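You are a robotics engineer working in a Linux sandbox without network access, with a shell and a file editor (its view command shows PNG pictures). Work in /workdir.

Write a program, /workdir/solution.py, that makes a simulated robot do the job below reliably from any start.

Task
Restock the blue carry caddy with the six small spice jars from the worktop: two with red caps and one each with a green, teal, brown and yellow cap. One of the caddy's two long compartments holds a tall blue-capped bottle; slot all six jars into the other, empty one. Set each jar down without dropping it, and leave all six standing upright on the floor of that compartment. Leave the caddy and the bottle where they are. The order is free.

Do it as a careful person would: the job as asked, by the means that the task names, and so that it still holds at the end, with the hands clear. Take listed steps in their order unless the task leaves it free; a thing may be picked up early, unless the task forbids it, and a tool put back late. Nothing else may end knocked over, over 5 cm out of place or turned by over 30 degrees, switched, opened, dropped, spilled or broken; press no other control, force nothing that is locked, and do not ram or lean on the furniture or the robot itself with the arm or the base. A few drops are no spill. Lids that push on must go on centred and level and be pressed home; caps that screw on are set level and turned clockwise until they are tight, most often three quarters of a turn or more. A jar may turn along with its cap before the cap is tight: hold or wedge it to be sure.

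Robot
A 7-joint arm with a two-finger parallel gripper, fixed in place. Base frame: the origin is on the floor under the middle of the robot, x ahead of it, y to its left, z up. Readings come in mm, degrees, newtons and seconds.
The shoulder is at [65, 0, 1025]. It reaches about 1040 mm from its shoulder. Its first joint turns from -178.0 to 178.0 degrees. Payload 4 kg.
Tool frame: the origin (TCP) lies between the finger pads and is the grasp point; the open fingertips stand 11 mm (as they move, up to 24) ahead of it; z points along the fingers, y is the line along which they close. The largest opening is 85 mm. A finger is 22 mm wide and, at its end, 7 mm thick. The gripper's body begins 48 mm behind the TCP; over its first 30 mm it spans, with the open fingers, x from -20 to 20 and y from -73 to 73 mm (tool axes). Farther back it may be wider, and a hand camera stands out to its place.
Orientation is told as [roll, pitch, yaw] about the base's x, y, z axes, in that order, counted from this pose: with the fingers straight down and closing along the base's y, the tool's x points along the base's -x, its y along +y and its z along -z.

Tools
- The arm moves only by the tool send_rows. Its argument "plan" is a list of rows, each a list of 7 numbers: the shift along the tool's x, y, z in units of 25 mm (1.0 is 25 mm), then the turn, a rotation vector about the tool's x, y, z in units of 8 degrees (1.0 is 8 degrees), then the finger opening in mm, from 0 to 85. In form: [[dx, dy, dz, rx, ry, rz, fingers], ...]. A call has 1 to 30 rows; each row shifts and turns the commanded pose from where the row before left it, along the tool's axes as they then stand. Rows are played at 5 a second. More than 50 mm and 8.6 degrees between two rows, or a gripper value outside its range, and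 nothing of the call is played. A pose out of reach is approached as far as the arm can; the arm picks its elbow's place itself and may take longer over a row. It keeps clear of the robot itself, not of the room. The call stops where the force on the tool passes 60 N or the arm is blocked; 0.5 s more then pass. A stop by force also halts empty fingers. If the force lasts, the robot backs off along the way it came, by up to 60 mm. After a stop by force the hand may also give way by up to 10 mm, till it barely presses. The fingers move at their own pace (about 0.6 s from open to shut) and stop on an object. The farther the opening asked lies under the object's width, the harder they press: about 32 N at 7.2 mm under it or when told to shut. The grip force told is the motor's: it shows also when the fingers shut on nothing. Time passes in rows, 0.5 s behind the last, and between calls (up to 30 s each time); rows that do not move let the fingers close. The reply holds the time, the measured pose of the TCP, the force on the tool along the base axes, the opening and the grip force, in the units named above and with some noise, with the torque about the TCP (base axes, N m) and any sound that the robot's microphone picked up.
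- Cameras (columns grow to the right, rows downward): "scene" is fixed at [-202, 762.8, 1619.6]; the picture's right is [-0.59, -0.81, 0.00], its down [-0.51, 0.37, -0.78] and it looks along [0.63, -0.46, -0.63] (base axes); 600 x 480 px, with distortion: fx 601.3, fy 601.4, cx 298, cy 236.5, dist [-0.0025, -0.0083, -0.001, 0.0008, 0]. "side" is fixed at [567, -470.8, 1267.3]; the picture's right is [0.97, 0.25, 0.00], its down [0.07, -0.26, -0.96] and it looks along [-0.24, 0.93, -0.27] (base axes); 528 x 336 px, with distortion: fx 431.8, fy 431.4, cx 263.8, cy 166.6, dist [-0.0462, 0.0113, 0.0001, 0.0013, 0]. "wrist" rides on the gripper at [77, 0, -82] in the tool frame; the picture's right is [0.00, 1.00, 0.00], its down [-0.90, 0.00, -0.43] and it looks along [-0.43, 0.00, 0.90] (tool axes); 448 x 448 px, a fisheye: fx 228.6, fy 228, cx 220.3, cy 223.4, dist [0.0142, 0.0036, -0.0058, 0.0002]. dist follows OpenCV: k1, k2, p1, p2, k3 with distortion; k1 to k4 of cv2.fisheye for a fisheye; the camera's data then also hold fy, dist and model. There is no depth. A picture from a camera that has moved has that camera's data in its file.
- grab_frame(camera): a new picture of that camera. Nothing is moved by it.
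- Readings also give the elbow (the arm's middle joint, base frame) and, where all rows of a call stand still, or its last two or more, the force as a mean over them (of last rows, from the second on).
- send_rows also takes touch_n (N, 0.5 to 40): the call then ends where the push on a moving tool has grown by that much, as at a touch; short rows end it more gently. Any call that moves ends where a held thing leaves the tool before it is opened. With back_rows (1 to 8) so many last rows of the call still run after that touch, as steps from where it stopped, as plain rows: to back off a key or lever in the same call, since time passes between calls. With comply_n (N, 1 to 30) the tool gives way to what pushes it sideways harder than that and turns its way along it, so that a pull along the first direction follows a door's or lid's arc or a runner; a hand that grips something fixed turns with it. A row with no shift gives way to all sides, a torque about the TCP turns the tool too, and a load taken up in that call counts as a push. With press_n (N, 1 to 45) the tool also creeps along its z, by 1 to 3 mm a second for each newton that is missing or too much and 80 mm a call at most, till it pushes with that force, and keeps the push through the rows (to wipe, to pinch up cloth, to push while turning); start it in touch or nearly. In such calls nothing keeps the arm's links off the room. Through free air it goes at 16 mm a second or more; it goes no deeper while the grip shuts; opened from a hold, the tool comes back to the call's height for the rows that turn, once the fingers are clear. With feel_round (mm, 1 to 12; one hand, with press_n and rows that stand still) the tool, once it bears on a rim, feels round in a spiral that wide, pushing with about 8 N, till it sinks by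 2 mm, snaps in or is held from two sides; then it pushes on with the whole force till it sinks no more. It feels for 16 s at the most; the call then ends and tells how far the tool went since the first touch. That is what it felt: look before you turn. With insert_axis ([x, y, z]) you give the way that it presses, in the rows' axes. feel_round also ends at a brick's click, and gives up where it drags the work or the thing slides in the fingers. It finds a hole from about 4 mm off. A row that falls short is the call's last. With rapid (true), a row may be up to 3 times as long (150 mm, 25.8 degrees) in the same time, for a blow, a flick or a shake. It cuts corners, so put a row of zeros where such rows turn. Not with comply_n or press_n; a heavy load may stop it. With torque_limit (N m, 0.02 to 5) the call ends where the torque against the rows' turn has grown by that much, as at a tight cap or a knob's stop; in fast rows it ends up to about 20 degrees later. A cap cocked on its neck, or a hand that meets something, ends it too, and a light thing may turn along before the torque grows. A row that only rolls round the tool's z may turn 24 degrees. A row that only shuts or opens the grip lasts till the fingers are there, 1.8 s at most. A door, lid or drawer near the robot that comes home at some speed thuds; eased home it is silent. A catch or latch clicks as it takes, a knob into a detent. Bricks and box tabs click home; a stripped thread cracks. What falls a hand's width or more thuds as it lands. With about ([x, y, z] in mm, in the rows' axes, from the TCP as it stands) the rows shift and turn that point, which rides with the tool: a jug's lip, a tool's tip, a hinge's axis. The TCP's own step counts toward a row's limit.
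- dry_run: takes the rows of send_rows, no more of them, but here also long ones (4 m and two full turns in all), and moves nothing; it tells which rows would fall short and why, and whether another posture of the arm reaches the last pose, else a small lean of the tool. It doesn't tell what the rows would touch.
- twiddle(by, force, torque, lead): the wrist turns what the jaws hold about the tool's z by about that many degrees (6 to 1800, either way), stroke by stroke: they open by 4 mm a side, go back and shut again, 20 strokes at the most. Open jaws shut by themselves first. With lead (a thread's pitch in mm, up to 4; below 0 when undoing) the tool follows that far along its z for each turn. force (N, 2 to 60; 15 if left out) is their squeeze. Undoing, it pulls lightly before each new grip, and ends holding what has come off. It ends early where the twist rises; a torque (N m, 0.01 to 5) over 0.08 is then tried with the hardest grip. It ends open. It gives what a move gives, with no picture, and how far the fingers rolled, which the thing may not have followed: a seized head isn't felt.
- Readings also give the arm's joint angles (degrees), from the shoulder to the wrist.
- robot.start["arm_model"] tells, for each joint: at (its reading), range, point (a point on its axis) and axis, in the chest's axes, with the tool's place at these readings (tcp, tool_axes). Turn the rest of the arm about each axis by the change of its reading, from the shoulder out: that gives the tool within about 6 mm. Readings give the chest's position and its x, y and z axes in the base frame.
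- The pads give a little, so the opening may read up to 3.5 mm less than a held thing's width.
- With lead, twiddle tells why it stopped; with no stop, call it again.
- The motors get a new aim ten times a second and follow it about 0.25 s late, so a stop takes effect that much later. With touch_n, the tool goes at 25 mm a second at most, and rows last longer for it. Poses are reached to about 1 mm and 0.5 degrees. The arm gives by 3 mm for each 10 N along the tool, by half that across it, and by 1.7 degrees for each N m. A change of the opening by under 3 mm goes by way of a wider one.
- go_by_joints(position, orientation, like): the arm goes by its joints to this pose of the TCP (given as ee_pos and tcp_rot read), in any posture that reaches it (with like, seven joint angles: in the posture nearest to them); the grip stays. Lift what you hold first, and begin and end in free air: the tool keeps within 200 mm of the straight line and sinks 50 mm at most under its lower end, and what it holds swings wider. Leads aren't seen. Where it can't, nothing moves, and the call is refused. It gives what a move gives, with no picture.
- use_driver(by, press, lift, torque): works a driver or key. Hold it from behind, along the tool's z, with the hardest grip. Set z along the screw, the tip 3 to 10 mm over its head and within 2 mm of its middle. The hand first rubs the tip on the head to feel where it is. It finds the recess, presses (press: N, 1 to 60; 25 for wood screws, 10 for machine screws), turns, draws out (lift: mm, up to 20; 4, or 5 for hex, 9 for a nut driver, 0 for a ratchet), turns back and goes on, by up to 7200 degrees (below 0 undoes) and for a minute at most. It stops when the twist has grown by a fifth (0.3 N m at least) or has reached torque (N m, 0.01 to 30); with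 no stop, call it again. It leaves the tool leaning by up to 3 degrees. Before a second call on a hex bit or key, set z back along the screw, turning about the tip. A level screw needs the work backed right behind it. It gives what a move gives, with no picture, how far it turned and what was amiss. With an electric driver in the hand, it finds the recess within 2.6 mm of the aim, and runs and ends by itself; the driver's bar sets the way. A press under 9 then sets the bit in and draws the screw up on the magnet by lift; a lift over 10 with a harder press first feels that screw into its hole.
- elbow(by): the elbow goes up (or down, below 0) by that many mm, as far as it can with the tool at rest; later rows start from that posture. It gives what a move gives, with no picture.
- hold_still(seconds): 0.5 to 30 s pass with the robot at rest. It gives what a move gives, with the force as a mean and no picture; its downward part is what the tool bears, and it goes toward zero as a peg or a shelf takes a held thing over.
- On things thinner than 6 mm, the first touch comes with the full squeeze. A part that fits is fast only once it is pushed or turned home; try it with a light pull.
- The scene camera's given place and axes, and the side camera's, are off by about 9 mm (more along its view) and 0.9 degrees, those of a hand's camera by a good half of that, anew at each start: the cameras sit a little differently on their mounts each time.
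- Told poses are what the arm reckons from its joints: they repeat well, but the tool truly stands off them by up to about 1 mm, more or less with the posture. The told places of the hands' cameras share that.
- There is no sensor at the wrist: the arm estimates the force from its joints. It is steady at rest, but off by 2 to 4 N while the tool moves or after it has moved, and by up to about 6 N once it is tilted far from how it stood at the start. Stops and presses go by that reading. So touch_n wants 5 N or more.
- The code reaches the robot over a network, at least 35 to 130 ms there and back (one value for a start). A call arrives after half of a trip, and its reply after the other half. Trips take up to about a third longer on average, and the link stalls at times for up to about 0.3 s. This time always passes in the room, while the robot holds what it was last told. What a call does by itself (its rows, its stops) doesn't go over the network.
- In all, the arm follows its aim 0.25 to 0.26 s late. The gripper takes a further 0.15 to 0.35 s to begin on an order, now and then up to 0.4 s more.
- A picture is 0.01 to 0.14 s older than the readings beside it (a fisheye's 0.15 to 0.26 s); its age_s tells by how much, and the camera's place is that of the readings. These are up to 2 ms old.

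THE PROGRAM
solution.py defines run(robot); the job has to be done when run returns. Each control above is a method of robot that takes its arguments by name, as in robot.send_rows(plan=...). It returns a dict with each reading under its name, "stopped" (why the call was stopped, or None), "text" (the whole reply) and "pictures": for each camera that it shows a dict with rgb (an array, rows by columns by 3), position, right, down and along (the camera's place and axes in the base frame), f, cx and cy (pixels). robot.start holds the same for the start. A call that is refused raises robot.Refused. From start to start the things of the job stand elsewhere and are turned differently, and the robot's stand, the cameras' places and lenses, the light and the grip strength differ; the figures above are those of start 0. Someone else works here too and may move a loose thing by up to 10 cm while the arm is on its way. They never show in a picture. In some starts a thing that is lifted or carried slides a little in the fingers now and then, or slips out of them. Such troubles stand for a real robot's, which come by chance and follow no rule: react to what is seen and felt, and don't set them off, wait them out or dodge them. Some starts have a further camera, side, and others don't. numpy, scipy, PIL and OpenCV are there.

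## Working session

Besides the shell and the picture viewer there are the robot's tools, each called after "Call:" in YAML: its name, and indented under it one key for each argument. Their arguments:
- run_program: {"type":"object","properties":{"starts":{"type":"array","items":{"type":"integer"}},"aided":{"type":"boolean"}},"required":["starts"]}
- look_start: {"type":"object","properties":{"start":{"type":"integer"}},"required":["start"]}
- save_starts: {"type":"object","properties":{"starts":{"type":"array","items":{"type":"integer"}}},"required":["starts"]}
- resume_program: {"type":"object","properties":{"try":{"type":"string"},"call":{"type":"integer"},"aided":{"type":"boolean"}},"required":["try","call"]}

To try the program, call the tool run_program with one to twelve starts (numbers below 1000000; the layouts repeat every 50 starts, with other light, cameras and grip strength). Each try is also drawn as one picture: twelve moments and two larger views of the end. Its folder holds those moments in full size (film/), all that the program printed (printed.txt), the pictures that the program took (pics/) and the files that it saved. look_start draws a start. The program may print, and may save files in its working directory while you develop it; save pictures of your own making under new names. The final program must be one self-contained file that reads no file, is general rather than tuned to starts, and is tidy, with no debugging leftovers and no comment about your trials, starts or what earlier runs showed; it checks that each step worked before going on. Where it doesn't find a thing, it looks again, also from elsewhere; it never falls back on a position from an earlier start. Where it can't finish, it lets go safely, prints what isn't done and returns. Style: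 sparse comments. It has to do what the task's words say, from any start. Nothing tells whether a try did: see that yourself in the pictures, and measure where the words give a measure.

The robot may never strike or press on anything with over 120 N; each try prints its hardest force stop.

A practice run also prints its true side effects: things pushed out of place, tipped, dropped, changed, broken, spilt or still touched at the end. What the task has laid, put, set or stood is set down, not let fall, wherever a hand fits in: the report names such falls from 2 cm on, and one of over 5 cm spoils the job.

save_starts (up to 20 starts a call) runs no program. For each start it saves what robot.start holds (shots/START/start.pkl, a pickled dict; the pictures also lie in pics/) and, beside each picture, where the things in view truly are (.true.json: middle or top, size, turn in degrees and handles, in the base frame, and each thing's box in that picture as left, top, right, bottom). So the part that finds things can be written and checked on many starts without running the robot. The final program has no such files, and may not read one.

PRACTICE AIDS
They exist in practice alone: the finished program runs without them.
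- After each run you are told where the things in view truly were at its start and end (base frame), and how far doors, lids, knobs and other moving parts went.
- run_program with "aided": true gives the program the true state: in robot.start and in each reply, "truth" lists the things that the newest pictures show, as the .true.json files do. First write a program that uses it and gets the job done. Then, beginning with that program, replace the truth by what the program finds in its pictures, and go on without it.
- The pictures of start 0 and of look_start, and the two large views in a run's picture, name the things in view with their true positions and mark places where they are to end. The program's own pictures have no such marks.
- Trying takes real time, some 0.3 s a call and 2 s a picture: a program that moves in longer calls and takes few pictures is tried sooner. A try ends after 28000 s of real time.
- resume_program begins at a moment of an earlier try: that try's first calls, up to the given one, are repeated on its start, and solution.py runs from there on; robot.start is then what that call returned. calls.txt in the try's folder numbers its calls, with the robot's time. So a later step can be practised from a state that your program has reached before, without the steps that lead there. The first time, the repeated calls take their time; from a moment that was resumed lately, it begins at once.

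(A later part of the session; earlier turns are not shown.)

```bash
cd /workdir && cat build.sh && wc -l src/* && cat src/a_head.py src/b_see.py
```

```text
#!/bin/sh
cd /workdir; cat src/[a-e]_*.py > core.py
if [ "$1" = final ]; then cp core.py solution.py; elif [ "$1" = inject ]; then cat core.py src/inject_tail.py src/dev_tail.py > solution.py; else cat core.py src/dev_tail.py > solution.py; fi
python3 -m py_compile solution.py
  108 src/a_head.py
  421 src/b_see.py
  178 src/c_plan.py
   99 src/d_arm.py
   30 src/dev_tail.py
  444 src/e_job.py
   86 src/inject_tail.py
   19 src/x_common.py
   28 src/x_slide.py
 1413 total
"""Stand six spice jars in the empty compartment of the carry caddy.

Lengths are in mm and angles in degrees, in the robot's base frame unless noted.
"""
from contextlib import suppress
from dataclasses import dataclass, field
from functools import lru_cache

import cv2
import numpy as np
from scipy.ndimage import map_coordinates
from scipy.optimize import least_squares
from scipy.spatial.transform import Rotation

UP = np.array([0.0, 0.0, 1.0])
USUAL_WORKTOP = 910.0  # only seeds the measurement of the real height

CAPS = {"red": 2, "green": 1, "teal": 1, "brown": 1, "yellow": 1}
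# hue, hue tolerance, least chroma
COLOURS = {"red": (0, 11, 30), "brown": (22, 11, 12), "yellow": (50, 16, 40),
           "green": (132, 30, 12), "teal": (-174, 18, 18), "blue": (-138, 17, 10)}
JAR_H, JAR_R, CAP_H, CAP_R = 103.0, 21.5, 18.0, 19.5

# Caddy frame: u along the divider, v towards the empty compartment, z up from the worktop.
RIM = (180.0, 130.0, 30.0)  # half length, half width, corner radius
FLOOR = (160.0, 110.0, 18.0)
RIM_H, FLOOR_H, HANDLE_H, BOTTLE_H, DIVIDER, TAPER = 115.0, 4.0, 211.0, 240.0, 6.0, 17.0
SLOTS = [(121, 48), (60, 54), (-1, 38), (-88, 38), (-51, 77), (-126, 76)]

BASE, UPPER_ARM, FOREARM, WRIST_TO_TCP = np.array([60.0, 0.0, 1025.0]), 420.8, 314.4, 309.5
REACH = 900.0
GRIP_DEPTH, TIP_DEPTH = 10.0, 22.8  # the gripped point and the gripping fingertips, ahead of the TCP
CAP_GRIP = 26.5  # fingertips end this far under a jar's top, where they can't catch on the cap's lower edge
BODY_GRIP = 36.0  # a fallen jar is gripped this far from its top
WIDE, RELEASE = 58.0, 47.0


def unit(v):
    return v / np.linalg.norm(v, axis=-1, keepdims=True)


def turn(vector):
    return Rotation.from_rotvec(np.radians(vector)).as_matrix()


def heading(azimuth):
    return np.array([np.cos(np.radians(azimuth)), np.sin(np.radians(azimuth)), 0.0])


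def azimuth_of(v):
    return np.degrees(np.arctan2(v[1], v[0]))


def wrap(angle):
    return (angle + 180) % 360 - 180


def apart(a, b):
    return np.hypot(a[0] - b[0], a[1] - b[1])


def angle_between(axes, other):
    return np.degrees(Rotation.from_matrix(axes.T @ other).magnitude())


def hand_axes(azimuth, lean):
    """Fingers leaning from straight down towards `azimuth`, with the camera uppermost."""
    c, s = np.cos(np.radians(lean)), np.sin(np.radians(lean))
    return turn(azimuth * UP) @ np.array([[c, 0, s], [0, -1, 0], [s, 0, -c]])


def lean_of(axes):
    return np.degrees(np.arctan2(np.hypot(*axes[:2, 2]), -axes[2, 2]))


def tool_pose(reply):
    rpy = Rotation.from_euler("xyz", reply["tcp_rot"], degrees=True).as_matrix()
    return np.array(reply["ee_pos"], float), rpy @ np.diag([-1.0, 1.0, -1.0])


def slab(outline, half_width, step):
    """Points on a y-z outline drawn out along x."""
    corners = np.array(outline, float)
    edge = np.vstack([np.linspace(a, b, int(np.linalg.norm(b - a) / step) + 1, endpoint=False)
                      for a, b in zip(corners, np.roll(corners, -1, 0))])
    return np.array([[x, y, z] for y, z in edge for x in (-half_width, 0, half_width)])


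@lru_cache(maxsize=None)
def hand_parts(opening):
    """Surface points of the hand's convex parts in the tool frame; the first seven show in its camera."""
    y = opening / 2
    swing = np.arcsin((y - 5.6) / 57.5)
    z = 57.5 * np.cos(swing) - 44
    ky, kz = 30.6 + 31.8 * np.cos(0.57 - swing), -83.5 + 31.8 * np.sin(0.57 - swing)
    finger = [slab([(y, z + 11), (y + 7.5, z + 11), (y + 8, z - 27), (y, z - 27)], 11, 4),
              slab([(y + 2, z - 27), (y + 10, z - 25), (y + 28, z - 34), (y + 32, z - 40),
                    (ky + 6, kz), (ky, kz - 6), (ky - 6, kz), (y + 18, z - 42)], 13.5, 8),
              slab([(y + 2, z - 33), (y + 8, z - 27), (y + 14, z - 33), (20, -80), (7, -75)], 19.5, 8)]
    palm = slab([(-20, -62), (20, -62), (40, -85), (38, -105), (-38, -105), (-40, -85)], 16, 10)
    boxes = [slab([(-w, near), (w, near), (w, far), (-w, far)], half, 14) + [x, 0, 0]
             for x, half, w, near, far in ((-42, 13, 22, -83, -124), (81, 16, 15, -82, -115),
                                           (57, 23, 48, -135, -162))]
    wrist = np.array([r * heading(a) - d * UP for a in range(0, 360, 18)
                      for d, r in ((100, 38), (125, 38), (150, 39), (190, 40), (240, 42), (290, 48), (340, 48))])
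    return finger + [part * [1, -1, 1] for part in finger] + [palm] + boxes + [wrist]


# ---------------------------------------------------------------- seeing

class View:
    """A picture with its geometry. `mount` holds the camera's shift and turn off its told place."""

    def __init__(self, picture, mount=None, reply=None):
        self.picture = picture
        self.mount = np.zeros(6) if mount is None else mount
        rgb = picture["rgb"].astype(np.float32)
        self.free = np.zeros(rgb.shape[:2], np.uint8)
        self.free[3:-3, 3:-3] = 1
        if picture["model"] == "fisheye":
            rows, cols = np.indices(self.free.shape)
            self.free[np.hypot(cols - picture["cx"], rows - picture["cy"]) > 1.04 * picture["f"]] = 0
        if reply is not None:
            self.mask_hand(reply)
        rgb /= self.white(rgb[self.free > 0][::7])
        self.light = rgb.mean(2)
        self.chroma = rgb[..., 0] - (rgb[..., 1] + rgb[..., 2]) / 2 + 0.866j * (rgb[..., 1] - rgb[..., 2])
        self.masks = {}

    @staticmethod
    def white(pixels):
        white = np.ones(3, np.float32)
        pixels = pixels[(pixels.max(1) < 250) & (pixels.min(1) > 50)]
        for spread in (0.5, 0.25, 0.15):
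            balanced = pixels / white
            grey = pixels[np.ptp(balanced, axis=1) < spread * balanced.max(1)]
            if len(grey) > 50:
                white = np.median(grey / grey.mean(1, keepdims=True), 0)
        return white

    def mask_hand(self, reply):
        position, axes = tool_pose(reply)
        hand = np.zeros_like(self.free)
        for part in hand_parts(round(reply["opening"]))[:7]:
            pixels = self.project(position + part @ axes.T)
            cv2.fillConvexPoly(hand, cv2.convexHull(np.round(pixels).astype(np.int32)), 1)
        size = 9 if self.mount.any() else 25
        self.free[cv2.dilate(hand, np.ones((size, size), np.uint8)) > 0] = 0

    def frame(self):
        axes = np.array([self.picture[k] for k in ("right", "down", "along")], float)
        return self.picture["position"] + self.mount[:3] @ axes, turn(self.mount[3:]).T @ axes

    @property
    def eye(self):
        return self.frame()[0]

    def project(self, points):
        eye, axes = self.frame()
        x, y, z = np.moveaxis((points - eye) @ axes.T, -1, 0)
        p, k = self.picture, self.picture["dist"]
        if p["model"] == "fisheye":
            r = np.hypot(x, y) + 1e-9
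            t = np.minimum(np.arctan2(r, z), 1.6)
            scale = t * (1 + k[0] * t**2 + k[1] * t**4 + k[2] * t**6 + k[3] * t**8) / r
            x, y = x * scale, y * scale
        else:
            x, y = (np.clip(c / np.maximum(z, 1e-3), -1.5, 1.5) for c in (x, y))
            r2 = x * x + y * y
            scale = 1 + r2 * (k[0] + r2 * (k[1] + r2 * k[4]))
            x, y = (x * scale + 2 * k[2] * x * y + k[3] * (r2 + 2 * x * x),
                    y * scale + 2 * k[3] * x * y + k[2] * (r2 + 2 * y * y))
        return np.stack([p["f"] * x + p["cx"], p["fy"] * y + p["cy"]], -1)

    def sees(self, pixels):
        return sample(self.free, pixels, order=0) > 0

    def colour(self, name):
        if name not in self.masks:
            hue, tolerance, least = COLOURS[name]
            c = cv2.blur(self.chroma.real, (3, 3)) + 1j * cv2.blur(self.chroma.imag, (3, 3))
            off = np.abs(wrap(np.degrees(np.angle(c)) - hue))
            self.masks[name] = ((off < tolerance) & (np.abs(c) > np.maximum(least, 0.16 * self.light))
                                ).astype(np.float32)
        return self.masks[name]

    def edges(self, colour, points, tangents, outward, reach):
        """Where `colour` ends near each outline point: pixels, image normals, (visible, found)."""
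        pixels = self.project(points)
        along = self.project(points + 0.1 * tangents) - pixels
        normals = unit(np.stack([along[:, 1], -along[:, 0]], 1) + 1e-12)
        normals *= np.where(((self.project(points + 0.1 * outward) - pixels) * normals).sum(1) < 0, -1, 1)[:, None]
        steps = np.arange(-reach - 2, reach + 2.01, 0.25)
        line = pixels[:, None] + normals[:, None] * steps[:, None]
        c = sample(self.chroma, line) * np.exp(-1j * np.radians(COLOURS[colour][0]))
        likeness = np.maximum(c.real - 1.7 * np.abs(c.imag), 0)
        drop, steps = likeness[:, :-8] - likeness[:, 8:], steps[4:-4]
        near = np.abs(steps - steps[drop.argmax(1)][:, None]) < 2
        change = np.abs(c[:, :-8] - c[:, 8:]) * near
        weight = np.maximum(change - 0.6 * change.max(1, keepdims=True), 0) + 1e-9
        shift = (weight * steps).sum(1) / weight.sum(1)
        visible = self.sees(pixels) & self.sees(pixels + 2 * normals) & self.sees(pixels - 2 * normals)
        found = visible & (drop.max(1) > 0.35 * COLOURS[colour][2])
        return pixels + normals * shift[:, None], normals, visible, found


def sample(image, pixels, order=1):
    return map_coordinates(image, [pixels[..., 1], pixels[..., 0]], order=order)


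def ring(axis, count):
    first = unit(np.cross(axis, [0.0, 0.0, 1.0] if abs(axis[2]) < 0.7 else [1.0, 0.0, 0.0]))
    angles = np.arange(count)[:, None] * 2 * np.pi / count
    return np.cos(angles) * first + np.sin(angles) * np.cross(axis, first)


def rounded_outline(size, step=10):
    """Points and outward normals of a rounded rectangle."""
    a, b, r = size
    corners = np.array([[a - r, b - r, 0], [r - a, b - r, 0], [r - a, r - b, 0], [a - r, r - b, 0]])
    points, normals = [], []
    for i, corner in enumerate(corners):
        following = corners[(i + 1) % 4]
        side = np.linspace(corner, following, int(np.linalg.norm(following - corner) / step))
        for centre, angle in [(corner, t) for t in (18, 36, 54, 72)] + [(c, 90) for c in side]:
            normals.append(heading(90 * i + angle))
            points.append(centre + r * normals[-1])
    return np.array(points), np.array(normals)


def over_handle(points):
    """Distance beyond the edge of the divider and its handle, within their plane."""
    height = points[:, 2] - HANDLE_H
    return np.maximum(height, 0.63 * height + 0.78 * (np.abs(points[:, 0]) - 102))


@dataclass(eq=False)
class Jar:
    colour: str
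    top: np.ndarray  # middle of the cap's top face
    axis: np.ndarray = field(default_factory=UP.copy)
    support: float = 0.0

    @property
    def origin(self):
        return self.top

    @property
    def standing(self):
        return self.axis[2] > 0.7

    def moved(self, shift, twist=(0.0, 0.0, 0.0)):
        return Jar(self.colour, self.top + shift, turn(twist) @ self.axis)

    def outline(self, eye):
        """Points of the cap's outline, where else each may show, their tangents and outward directions."""
        around = ring(self.axis, 48)
        side_shows = ((eye - self.top - CAP_R * around) * around).sum(1) > 0
        steepness = unit(eye - self.top) @ self.axis
        upper, lower = around[side_shows != (steepness > 0)], around[side_shows]
        flank = around[side_shows != np.roll(side_shows, 1)].repeat(0 if self.standing else 4, 0)
        depths = np.resize([4, 7, 11, 14], len(flank))
        # the cap's edges are rounded, the upper one more so
        points = self.top + np.vstack([upper * (CAP_R - 1.0), lower * (CAP_R - 0.5) - CAP_H * self.axis,
                                       flank * CAP_R - np.outer(depths, self.axis)])
        others = points.copy()
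        if steepness > 0.8:  # the side may be so dark that the colour ends at the top face
            others[len(upper):len(upper) + len(lower)] = self.top + lower * (CAP_R - 1.0)
        tangents = np.vstack([np.cross(self.axis, upper), np.cross(self.axis, lower), 0 * flank + self.axis])
        facing = 0.5 if steepness > 0 else 20.0
        return points, others, tangents, np.vstack([upper + facing * self.axis, lower - facing * self.axis, flank])

    def fill(self, view):
        """Share of the cap's outline that is filled with its colour."""
        points = self.outline(view.eye)[0]
        middle = self.top - CAP_H / 2 * self.axis
        pixels = view.project(np.vstack([middle + k * (points - middle) for k in (0.35, 0.65, 0.85)]))
        seen = view.sees(pixels)
        return sample(view.colour(self.colour), pixels)[seen].mean() if seen.any() else 0.0


@dataclass(eq=False)
class Caddy:
    origin: np.ndarray
    axes: np.ndarray  # rows u, v, z
    support: float = 0.0
    colour = "blue"

    def local(self, points):
        return (points - self.origin) @ self.axes.T

    def world(self, points):
        return self.origin + np.asarray(points, float) @ self.axes

    def moved(self, shift, twist):
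        return Caddy(self.origin + shift, self.axes @ turn(twist).T)

    def outline(self, eye):
        """The rim, or the wall's foot where the wall shows, without what the handle hides."""
        eye = self.local(eye)
        points, outward = rounded_outline(RIM)
        wall_shows = ((eye - points - RIM_H * UP) * (RIM_H * outward - TAPER * UP)).sum(1) > 0
        points += np.where(wall_shows[:, None], -TAPER * outward, RIM_H * UP)
        share = -points[:, 1] / (eye[1] - points[:, 1] + 1e-9)
        shown = (share < 0) | (share > 1) | (over_handle(points + share[:, None] * (eye - points)) > 15)
        points, outward = points[shown], outward[shown] @ self.axes
        return self.world(points), self.world(points), np.cross(UP, outward), outward


class Outline:
    """The edge points found for one thing in one view."""

    def __init__(self, view, thing, reach):
        points, others, tangents, outward = thing.outline(view.eye)
        pixels, normals, visible, found = view.edges(thing.colour, points, tangents, outward, reach)
        if (points != others).any():
            second = view.edges(thing.colour, others, tangents, outward, reach)[0]
            better = (np.linalg.norm(second - view.project(others), axis=1)
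                      < np.linalg.norm(pixels - view.project(points), axis=1))[:, None]
            points, pixels = np.where(better, others, points), np.where(better, second, pixels)
        self.view, self.origin, self.visible = view, thing.origin, int(visible.sum())
        self.offsets, self.pixels, self.normals = points[found] - thing.origin, pixels[found], normals[found]

    def errors(self, shift=0.0, twist=(0.0, 0.0, 0.0)):
        points = self.origin + shift + self.offsets @ turn(twist).T
        return ((self.view.project(points) - self.pixels) * self.normals).sum(1)


def support(view, thing, within=1.1):
    """Share of the visible outline that lies on an edge of the thing's colour, and its count of points."""
    outline = Outline(view, thing, within + 0.9)
    return (np.abs(outline.errors()) < within).sum() / max(outline.visible, 16), outline.visible


def fit(views, thing, shifts, twists=(), reaches=(6, 3, 2)):
    """Slide the thing along `shifts` and turn it about `twists` until its outline meets the edges."""
    shifts, twists = np.reshape(shifts, (-1, 3)), np.reshape(twists, (-1, 3))
    n = len(shifts)
    for reach in reaches:
        outlines = [Outline(view, thing, reach) for view in views]

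        def errors(x):
            return np.concatenate([o.errors(x[:n] @ shifts, x[n:] @ twists) for o in outlines] + [0.03 * x])

        x = least_squares(errors, np.zeros(n + len(twists)), loss="cauchy", f_scale=reach / 4, max_nfev=20).x
        thing = thing.moved(x[:n] @ shifts, x[n:] @ twists)
    thing.support = max(support(view, thing)[0] for view in views)
    return thing


LEVEL = np.eye(3)[:2]


def plan_grid(centre, half, step, height):
    xs = np.arange(-half, half + step / 2, step)
    x, y = np.meshgrid(centre[0] + xs, centre[1] + xs)
    return np.stack([x, y, np.full_like(x, height)], -1)


def disc(radius):
    xs = np.arange(-int(radius), int(radius) + 1)
    inside = (np.hypot(*np.meshgrid(xs, xs)) <= radius).astype(np.float32)
    return inside / inside.sum()


def colour_peaks(view, centre, half, height, colours, count=6):
    """Cap-sized patches of each colour in a level square."""
    step = 3.0
    grid = plan_grid(centre, half, step, height)
    pixels = view.project(grid)
    seen = view.sees(pixels)
    for colour in colours:
        patch = sample(view.colour(colour), pixels) * seen
        score = cv2.filter2D(patch, -1, disc(17 / step)) - 0.5 * cv2.filter2D(patch, -1, disc(36 / step))
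        for _ in range(count):
            row, col = np.unravel_index(score.argmax(), score.shape)
            if score[row, col] < 0.3:
                break
            yield colour, grid[row, col]
            cv2.circle(score, (int(col), int(row)), int(30 / step), 0, -1)


def standing_jars(view, height, centre, half, colours=CAPS):
    """Caps that show as level discs of the right size with their tops at `height`."""
    jars = []
    for colour, point in colour_peaks(view, centre, half, height - CAP_H / 2, colours):
        jar = fit([view], Jar(colour, point + CAP_H / 2 * UP), LEVEL)
        if jar.support > 0.55 and jar.fill(view) > 0.5 and all(apart(jar.top, j.top) > 25 for j in jars):
            jars.append(jar)
    return jars


def body_contrast(views, jar):
    """How much a fallen jar's body stands out from the ground on both its sides, in the median of the views."""
    points = (jar.top - np.arange(34, 96, 4)[:, None, None] * jar.axis
              + np.array([-31, -13, 13, 31])[:, None] * np.cross(UP, jar.axis))
    shades = []
    for view in sorted(views, key=lambda view: np.linalg.norm(view.eye - jar.top)):
        pixels = view.project(points)
        if len(shades) < 7 and view.sees(pixels).mean() > 0.9:
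            chroma = 2 * sample(view.chroma, pixels)
            shades.append(np.stack([sample(view.light, pixels), chroma.real, chroma.imag], -1))
    if not shades:
        return 0.0
    shade = np.median(shades, 0)
    left, right, across = (np.linalg.norm(shade[:, a] - shade[:, b], axis=1).mean() for a, b in ((0, 1), (2, 3), (0, 3)))
    return min(0.4, (left + right - across) / (2 * shade[..., 0].mean()))


def lying_jars(views, worktop, colours):
    """Caps on their sides that several views agree on, each with its worth."""
    peaks = [(view, *peak) for view in views
             for peak in colour_peaks(view, view.eye, 450, worktop + JAR_R, colours, 14)]
    groups = [[(view, p) for view, c, p in peaks if c == colour and apart(p, point) < 14] for _, colour, point in peaks]
    tried = []
    for (_, colour, _), group in sorted(zip(peaks, groups), key=lambda pair: -len(pair[1])):
        point = np.mean([p for _, p in group], 0)
        if len(group) > 1 and apart(point, BASE) < REACH and all(apart(point, p) > 25 for p in tried):
            tried.append(point)
            near = sorted((view for view, _ in group), key=lambda view: np.linalg.norm(view.eye - point))[:5]
            jars = [fit(near, Jar(colour, point + CAP_H / 2 * heading(yaw), heading(yaw)), LEVEL, UP)
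                    for yaw in range(0, 360, 30)]
            worths = [sum(support(view, jar)[0] - 0.45 for view in near) / max(len(near), 3) for jar in jars]
            yield max(worths), jars[int(np.argmax([w + body_contrast(views, jar) for w, jar in zip(worths, jars)]))]


def confirmed(view, jar):
    """Whether a close view shows a cap here, at the distance that its size calls for."""
    if jar.support < 0.55 or jar.fill(view) < 0.3:
        return False
    freed = fit([view], jar, np.eye(3), reaches=(3,))
    return np.linalg.norm(freed.top - jar.top) < 0.09 * np.linalg.norm(view.eye - jar.top)


def held_cap(view, jar, closing):
    """Where a held jar's cap shows, or None. A slide straight down is the likeliest."""
    sideways, reaches = np.cross(closing, jar.axis), (12, 6, 3, 2)
    down = [fit([view], jar.moved(-d * jar.axis), [jar.axis, closing], reaches=reaches) for d in (0, 9, 18)]
    free = [fit([view], jar.moved(d * sideways - 5 * jar.axis), np.eye(3), reaches=reaches) for d in (-8, 0, 8)]
    best = max(down + free, key=lambda j: j.support + 0.1 * (j in down))
    return best if best.support > 0.4 and best.fill(view) > 0.15 else None


def agreed(views, sightings):
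    """The standing jars that several views agree on, each with its worth."""
    for jar in sightings:
        same = [j for j in sightings if j.colour == jar.colour and apart(j.top, jar.top) < 22]
        if len(same) > 1:
            shown = sum(support(view, jar)[1] > 40 for view in views)
            yield (sum(j.support - 0.5 for j in same) / max(shown, len(same)),
                   Jar(jar.colour, np.mean([j.top for j in same], 0)))


def likeliest(candidates, least):
    """The best candidates within reach, no more of a colour than the job has."""
    jars = []
    for worth, jar in sorted(candidates, key=lambda pair: -pair[0]):
        if (worth > least and apart(jar.top, BASE) < REACH and all(apart(jar.top, j.top) > 35 for j in jars)
                and sum(j.colour == jar.colour for j in jars) < CAPS[jar.colour]):
            jars.append(jar)
    return jars


def missing_colours(jars):
    return [colour for colour, count in CAPS.items() for _ in range(count - sum(j.colour == colour for j in jars))]


def rough_caddy(views, worktop):
    """The rim-sized rectangle that is most surely blue in all views, or None."""
    step = 8.0
    grid = plan_grid((0, 0), 1200, step, worktop + RIM_H)
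    votes = np.zeros(grid.shape[:2], np.float32)
    for view in views:
        pixels = view.project(grid)
        votes += view.sees(pixels) * (1.5 * sample(view.colour("blue"), pixels) - 0.5) / len(views)
    patch = plan_grid((0, 0), 28 * step, step, 0)
    best = (0.2, None)
    for yaw in range(0, 180, 5):
        axes = turn(yaw * UP).T
        inside = (np.abs(patch @ axes.T)[..., :2] <= RIM[:2]).all(-1).astype(np.float32)
        score = cv2.filter2D(votes, -1, inside / inside.sum(), borderType=cv2.BORDER_CONSTANT)
        if score.max() > best[0]:
            best = score.max(), Caddy(grid.reshape(-1, 3)[score.argmax()] - RIM_H * UP, axes)
    return best[1]


def face_empty_side(caddy, views):
    """Turn the caddy's frame so that v points away from the bottle, whose glass shows grey amid the blue."""
    spots = np.array([[u, v, z] for u in range(-120, 121, 8) for v in range(35, 90, 8) for z in (130, 170)])
    glass = []
    for side in (1, -1):
        points = caddy.world(spots * [1, side, 1])
        grey = []
        for view in views:
            pixels = view.project(points)
            sight = points - view.eye
            at_rim = caddy.local(view.eye + sight * ((caddy.origin[2] + RIM_H - view.eye[2]) / sight[:, 2])[:, None])
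            valid = view.sees(pixels) & (outside(at_rim, RIM) < -15) & (at_rim[:, 1] * side > 0)
            grey.extend(1 - sample(view.colour("blue"), pixels)[valid])
        glass.append(np.sum(grey) / (len(grey) + 50))
    u, v, _ = caddy.axes
    v = v if glass[0] < glass[1] else -v
    return Caddy(caddy.origin, np.array([u if u @ (caddy.origin - BASE) > 0 else -u, v, UP]), caddy.support)


def calibrate(views, mount, jars, caddy):
    """Adjust the camera's mount, the worktop's height and all places together; returns jars and caddy."""
    things = jars + [caddy]
    above = sorted(views, key=lambda view: apart(view.eye, caddy.origin))[:2]
    for reach in (7, 4, 2):
        outlines = [(i, Outline(view, thing, reach)) for i, thing in enumerate(things)
                    for view in (views if i < len(jars) else above)]
        outlines = [(i, o) for i, o in outlines if len(o.pixels) > max(0.6 * o.visible, 20)]

        def motion(x, i):
            return np.array([x[8 + 2 * i], x[9 + 2 * i], x[6]]), x[7] * UP * (i == len(jars))

        def errors(x):
            mount[:] = x[:6]
            priors = x * np.r_[[0.15] * 3, [1.5] * 3, [0.01] * (len(x) - 6)]
            return np.concatenate([o.errors(*motion(x, i)) for i, o in outlines] + [priors])

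        x = least_squares(errors, np.r_[mount, np.zeros(2 + 2 * len(things))],
                          loss="cauchy", f_scale=reach / 4, max_nfev=25).x
        mount[:] = x[:6]
        things = [thing.moved(*motion(x, i)) for i, thing in enumerate(things)]
    return things[:-1], things[-1]
```

```bash
cd /workdir && cat src/c_plan.py src/d_arm.py
```

```text
# ---------------------------------------------------------------- planning

CARRY = 145.0  # height of a carried jar's foot over the worktop
LEANS = range(0, 50, 5)
RIGHTING_LEANS = (-60, -45, -35, 50, 60, 75)  # below zero the camera is lowermost
TURNING_LEANS = (-105, -90, -75, 90, 105, 120, 135)  # grips that can only lay a fallen jar elsewhere
AMPLE = 10.0  # more clearance than this earns nothing


def wrist_of(position, axes):
    return position - WRIST_TO_TCP * axes[:, 2] - BASE


def posture(position, axes):
    """Shoulder, elbow and wrist bend with the elbow up, and the hand's turn away from the arm's plane."""
    wrist = wrist_of(position, axes)
    span = np.clip(np.linalg.norm(wrist), 120, UPPER_ARM + FOREARM)
    shoulder = (np.arctan2(np.hypot(*wrist[:2]), wrist[2])
                - np.arccos(min(1, (UPPER_ARM**2 + span**2 - FOREARM**2) / (2 * UPPER_ARM * span))))
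    elbow = np.arccos(min(1, (span**2 - UPPER_ARM**2 - FOREARM**2) / (2 * UPPER_ARM * FOREARM)))
    forearm = heading(azimuth_of(wrist)) * np.sin(shoulder + elbow) + UP * np.cos(shoulder + elbow)
    twist = wrap(azimuth_of(axes[:, 1]) + 90 - azimuth_of(wrist))
    return *np.degrees([shoulder, elbow, np.arccos(forearm @ axes[:, 2])]), twist


def strain(position, axes):
    """Zero for a comfortable pose, infinite out of reach. Near upright the upper arm's joints swing wildly."""
    shoulder, elbow, bend, twist = posture(position, axes)
    if not (20 < elbow < 138 and 15 < bend < 112 and abs(twist) < 135):
        return np.inf
    return max(0, 12 - shoulder) + 0.1 * max(0, 30 - elbow) + 0.02 * max(0, abs(twist) - 80)


def under_top(lean):
    """How far under a standing jar's top the gripped point lies."""
    return CAP_GRIP - (TIP_DEPTH - GRIP_DEPTH) / np.cos(np.radians(lean))


def grip_pose(top, azimuth, lean):
    axes = hand_axes(azimuth, lean)
    return top - under_top(lean) * UP - GRIP_DEPTH * axes[:, 2], axes


def lying_grip_pose(jar, lean):
    """The grip on a fallen jar that holds it upright once the hand leans by `lean`."""
    side = np.sign(lean)
    axes = hand_axes(azimuth_of(side * jar.axis), lean - 90 * side)
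    return jar.top - BODY_GRIP * jar.axis - GRIP_DEPTH * axes[:, 2], axes


def beyond(sideways, above):
    """Signed distance to a solid, from the signed distances to its side and its top."""
    return np.hypot(np.maximum(sideways, 0), np.maximum(above, 0)) + np.minimum(np.maximum(sideways, above), 0)


def outside(points, size):
    return beyond(np.abs(points[..., 0]) - size[0] + size[2], np.abs(points[..., 1]) - size[1] + size[2]) - size[2]


def caddy_gap(caddy, points):
    p = caddy.local(points)
    u, v, z = np.abs(p[:, 0]), p[:, 1], p[:, 2]
    inner = outside(p, FLOOR) - 14 * np.clip(z / RIM_H, 0, 1)
    wall = beyond(np.maximum(-inner, outside(p, RIM)), z - RIM_H - 1)
    divider = beyond(np.maximum(np.abs(v) - DIVIDER, u - RIM[0]), over_handle(p))
    bottle = beyond(np.maximum(np.abs(v + 60) - 40, u - 150), z - BOTTLE_H)
    return min(wall.min(), divider.min(), bottle.min())


def jar_gap(jar, points):
    offsets = points - jar.top
    along = offsets @ jar.axis
    radial = np.linalg.norm(offsets - np.outer(along, jar.axis), axis=1)
    cap = beyond(radial - CAP_R, np.maximum(along, -along - JAR_H))
    return min(cap.min(), beyond(radial - JAR_R, np.maximum(along + 23, -along - JAR_H)).min())


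@lru_cache(maxsize=None)
def hand_points(opening):
    return np.vstack(hand_parts(opening))


def gap_around(points, caddy, jars):
    low = points[points[:, 2] < caddy.origin[2] + JAR_H + 40]
    gaps = [jar_gap(jar, low) for jar in jars if len(low) and apart(jar.top, low.mean(0)) < 260]
    return min([caddy_gap(caddy, points)] + gaps)


def clearance(position, axes, opening, caddy, jars):
    return gap_around(position + hand_points(opening) @ axes.T, caddy, jars)


def grip_worth(position, axes, opening, caddy, jars, snags):
    """How well a grip and the lift straight up from it suit the hand and the arm; -inf if not at all."""
    if any(apart(position, p) < 30 and angle_between(axes, a) < 40 for p, a in snags):
        return -np.inf
    cost = max(strain(position, axes), strain(position + CARRY * UP, axes))
    gap = clearance(position, axes, opening, caddy, jars) if cost < 25 else 0
    return min(gap, AMPLE) + 0.02 * min(gap, 30) - 0.4 * cost if gap > 2 else -np.inf


def best_grips(top, opening, caddy, jars, leans=LEANS, snags=()):
    """For each lean that works, the worth and azimuth of the best way to hold a standing jar."""
    outward = azimuth_of(top - BASE)
    grips = {lean: max((grip_worth(*grip_pose(top, outward + off, lean), opening, caddy, jars, snags)
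                        - 0.002 * abs(off), outward + off) for off in np.arange(-120, 121, 7.5)) for lean in leans}
    return {lean: grip for lean, grip in grips.items() if np.isfinite(grip[0])}


def footprint(jar):
    """Centres of jar-wide discs that cover what a jar stands or lies on."""
    return [jar.top] if jar.standing else [jar.top - depth * jar.axis for depth in (10, 38, 66, 94)]


def from_under_rim(caddy, jar):
    """The shift that a jar beside the caddy needs before it can be lifted past the rim."""
    point = min(caddy.local(np.array(footprint(jar))), key=lambda p: outside(p, RIM))
    gap = outside(point, RIM)
    if not 0 < gap < JAR_R + 6:
        return np.zeros(3)
    core = np.subtract(RIM[:2], RIM[2])
    return (JAR_R + 8 - gap) * unit(point[:2] - np.clip(point[:2], -core, core)) @ caddy.axes[:2]


def lying_places(tops, caddy, jars):
    """The ways in which a jar could lie clear of things where jars have stood."""
    places = [Jar("", top - (JAR_H - JAR_R) * UP + JAR_H / 2 * heading(yaw), heading(yaw))
              for top in tops for yaw in range(0, 360, 30)]
    return [place for place in places if gap_around(np.array(footprint(place)), caddy, jars) > JAR_R + 15]


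def room_at(spot, others):
    """Gap between a jar at `spot` (u, v) and the compartment's walls or the jars at `others`."""
    gaps = [-outside(np.array(spot), FLOOR), spot[1] - DIVIDER] + [apart(spot, o) - JAR_R for o in others]
    return min(gaps) - JAR_R


def open_slots(taken):
    slots = list(SLOTS)
    for spot in taken:
        if slots:
            slots.remove(min(slots, key=lambda slot: apart(slot, spot)))
    return slots


def spots_to_try(placed, blocked):
    """Places for the next jar: the planned slots, then small shifts of them, then any gap."""
    slots, taken = open_slots(placed), placed + blocked
    for i, (u, v) in enumerate(slots):
        if room_at((u, v), taken) > 6:
            yield u, v
        shifted = [(u + du, v + dv) for du in range(-15, 16, 3) for dv in range(-15, 16, 3)]
        best = max(shifted, key=lambda s: min(room_at(s, taken + slots[i + 1:]), AMPLE) - 0.05 * apart(s, (u, v)))
        if room_at(best, taken) > 4:
            yield best
    grid = [(u, v) for u in range(-130, 131, 10) for v in range(35, 86, 10)]
    yield from sorted((s for s in grid if room_at(s, taken) > 3), key=lambda s: -room_at(s, taken))[:25]


def swing(start, end, count=20):
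    """Poses from one to the other with the wrist going round the robot and the hand turning evenly."""
    (p0, a0), (p1, a1) = start, end
    w0, w1 = wrist_of(p0, a0), wrist_of(p1, a1)
    round_by = wrap(azimuth_of(w1) - azimuth_of(w0))
    yaw = round_by + posture(p1, a1)[3] - posture(p0, a0)[3]
    rest = Rotation.from_matrix(a0.T @ turn(-yaw * UP) @ a1).as_rotvec(degrees=True)

    def pose(t):
        axes = turn(t * yaw * UP) @ a0 @ turn(t * rest)
        wrist = (heading(azimuth_of(w0) + t * round_by) * ((1 - t) * np.hypot(*w0[:2]) + t * np.hypot(*w1[:2]))
                 + UP * ((1 - t) * w0[2] + t * w1[2]))
        position = BASE + wrist + WRIST_TO_TCP * axes[:, 2]
        position[2] = (1 - t) * p0[2] + t * p1[2]
        return position, axes

    return [pose(t) for t in np.linspace(0, 1, count + 1)[1:]]


# ---------------------------------------------------------------- moving

class Trouble(Exception):
    """A step did not work out."""


class FellShort(Trouble):
    """The arm could not follow a path."""


class Arm:
    def __init__(self, robot):
        self.robot, self.reply = robot, robot.start
        self.opening = 85.0
        self.mount = np.zeros(6)

    @property
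    def pose(self):
        return tool_pose(self.reply)

    @property
    def holding(self):
        return self.opening == 0 and 2 * CAP_R - 4 < self.reply["opening"] < 2 * JAR_R + 3

    def call(self, control, **arguments):
        try:
            return getattr(self.robot, control)(**arguments)
        except self.robot.Refused as refusal:
            raise Trouble(f"{control} was refused: {refusal}") from None

    def rows(self, poses, step, ease):
        poses = [self.pose] + list(poses)
        points = np.array([p for p, _ in poses])
        turns = [Rotation.from_matrix(a.T @ b).as_rotvec(degrees=True) for (_, a), (_, b) in zip(poses, poses[1:])]
        lengths = np.maximum(np.linalg.norm(np.diff(points, axis=0), axis=1) / step,
                             np.linalg.norm(turns, axis=1) / 7.5) + 1e-6
        marks = np.r_[0, np.cumsum(lengths)]
        count = int(marks[-1]) + (4 if ease else 1)
        speed = np.minimum(np.minimum(np.arange(count) + 1, count - np.arange(count)), 3 if ease else 1)
        position, axes = poses[0]
        rows = []
        for mark in np.cumsum(speed) / speed.sum() * marks[-1]:
            i = min(np.searchsorted(marks, mark) - 1, len(turns) - 1)
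            t = (mark - marks[i]) / lengths[i]
            next_position, next_axes = points[i] + t * (points[i + 1] - points[i]), poses[i][1] @ turn(t * turns[i])
            rotation = Rotation.from_matrix(axes.T @ next_axes).as_rotvec(degrees=True)
            rows.append([*((next_position - position) @ axes / 25).tolist(), *(rotation / 8).tolist(), self.opening])
            position, axes = next_position, next_axes
        return rows

    def play(self, rows, **options):
        for i in range(0, len(rows), 30):
            self.reply = self.call("send_rows", plan=rows[i:i + 30], **options)
            if self.reply["stopped"] or "out of reach" in self.reply["text"]:
                return False
        return True

    def still(self, count):
        return [[0.0] * 6 + [self.opening]] * count

    def near(self, pose, distance=5.0, angle=2.0):
        position, axes = self.pose
        return np.linalg.norm(position - pose[0]) < distance and angle_between(axes, pose[1]) < angle

    def follow(self, poses, step=36.0):
        """Go through the poses and come to rest."""
        self.play(self.rows(poses, step, True) + self.still(2))
        if self.reply["stopped"]:
            raise Trouble(self.reply["stopped"])
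        if not self.near(poses[-1]):
            raise FellShort("the arm fell short")

    def feel(self, pose, step, force):
        """Go straight to the pose; False if something is touched on the way."""
        return self.play(self.rows([pose], step, False), touch_n=force)

    def rise(self, height):
        position, axes = self.pose
        if position[2] < height:
            self.play(self.rows([(np.r_[position[:2], height], axes)], 25.0, True))

    def fingers(self, opening):
        self.opening = float(opening)
        self.play(self.still(1))

    def by_joints(self, pose):
        """Reach a pose high in free air with the elbow up and the joints unwound."""
        shoulder, elbow, bend, twist = posture(*pose)
        like = [azimuth_of(wrist_of(*pose)), shoulder, 0, elbow, 0, bend, twist]
        rpy = Rotation.from_matrix(pose[1] @ np.diag([-1.0, 1.0, -1.0])).as_euler("xyz", degrees=True)
        self.reply = self.call("go_by_joints", position=pose[0].tolist(), orientation=rpy.tolist(),
                               like=[float(a) for a in like])
        self.play(self.still(1))

    def look(self):
        picture = self.call("grab_frame", camera="wrist")["pictures"]["wrist"]
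        return View(picture, self.mount, self.reply)
```

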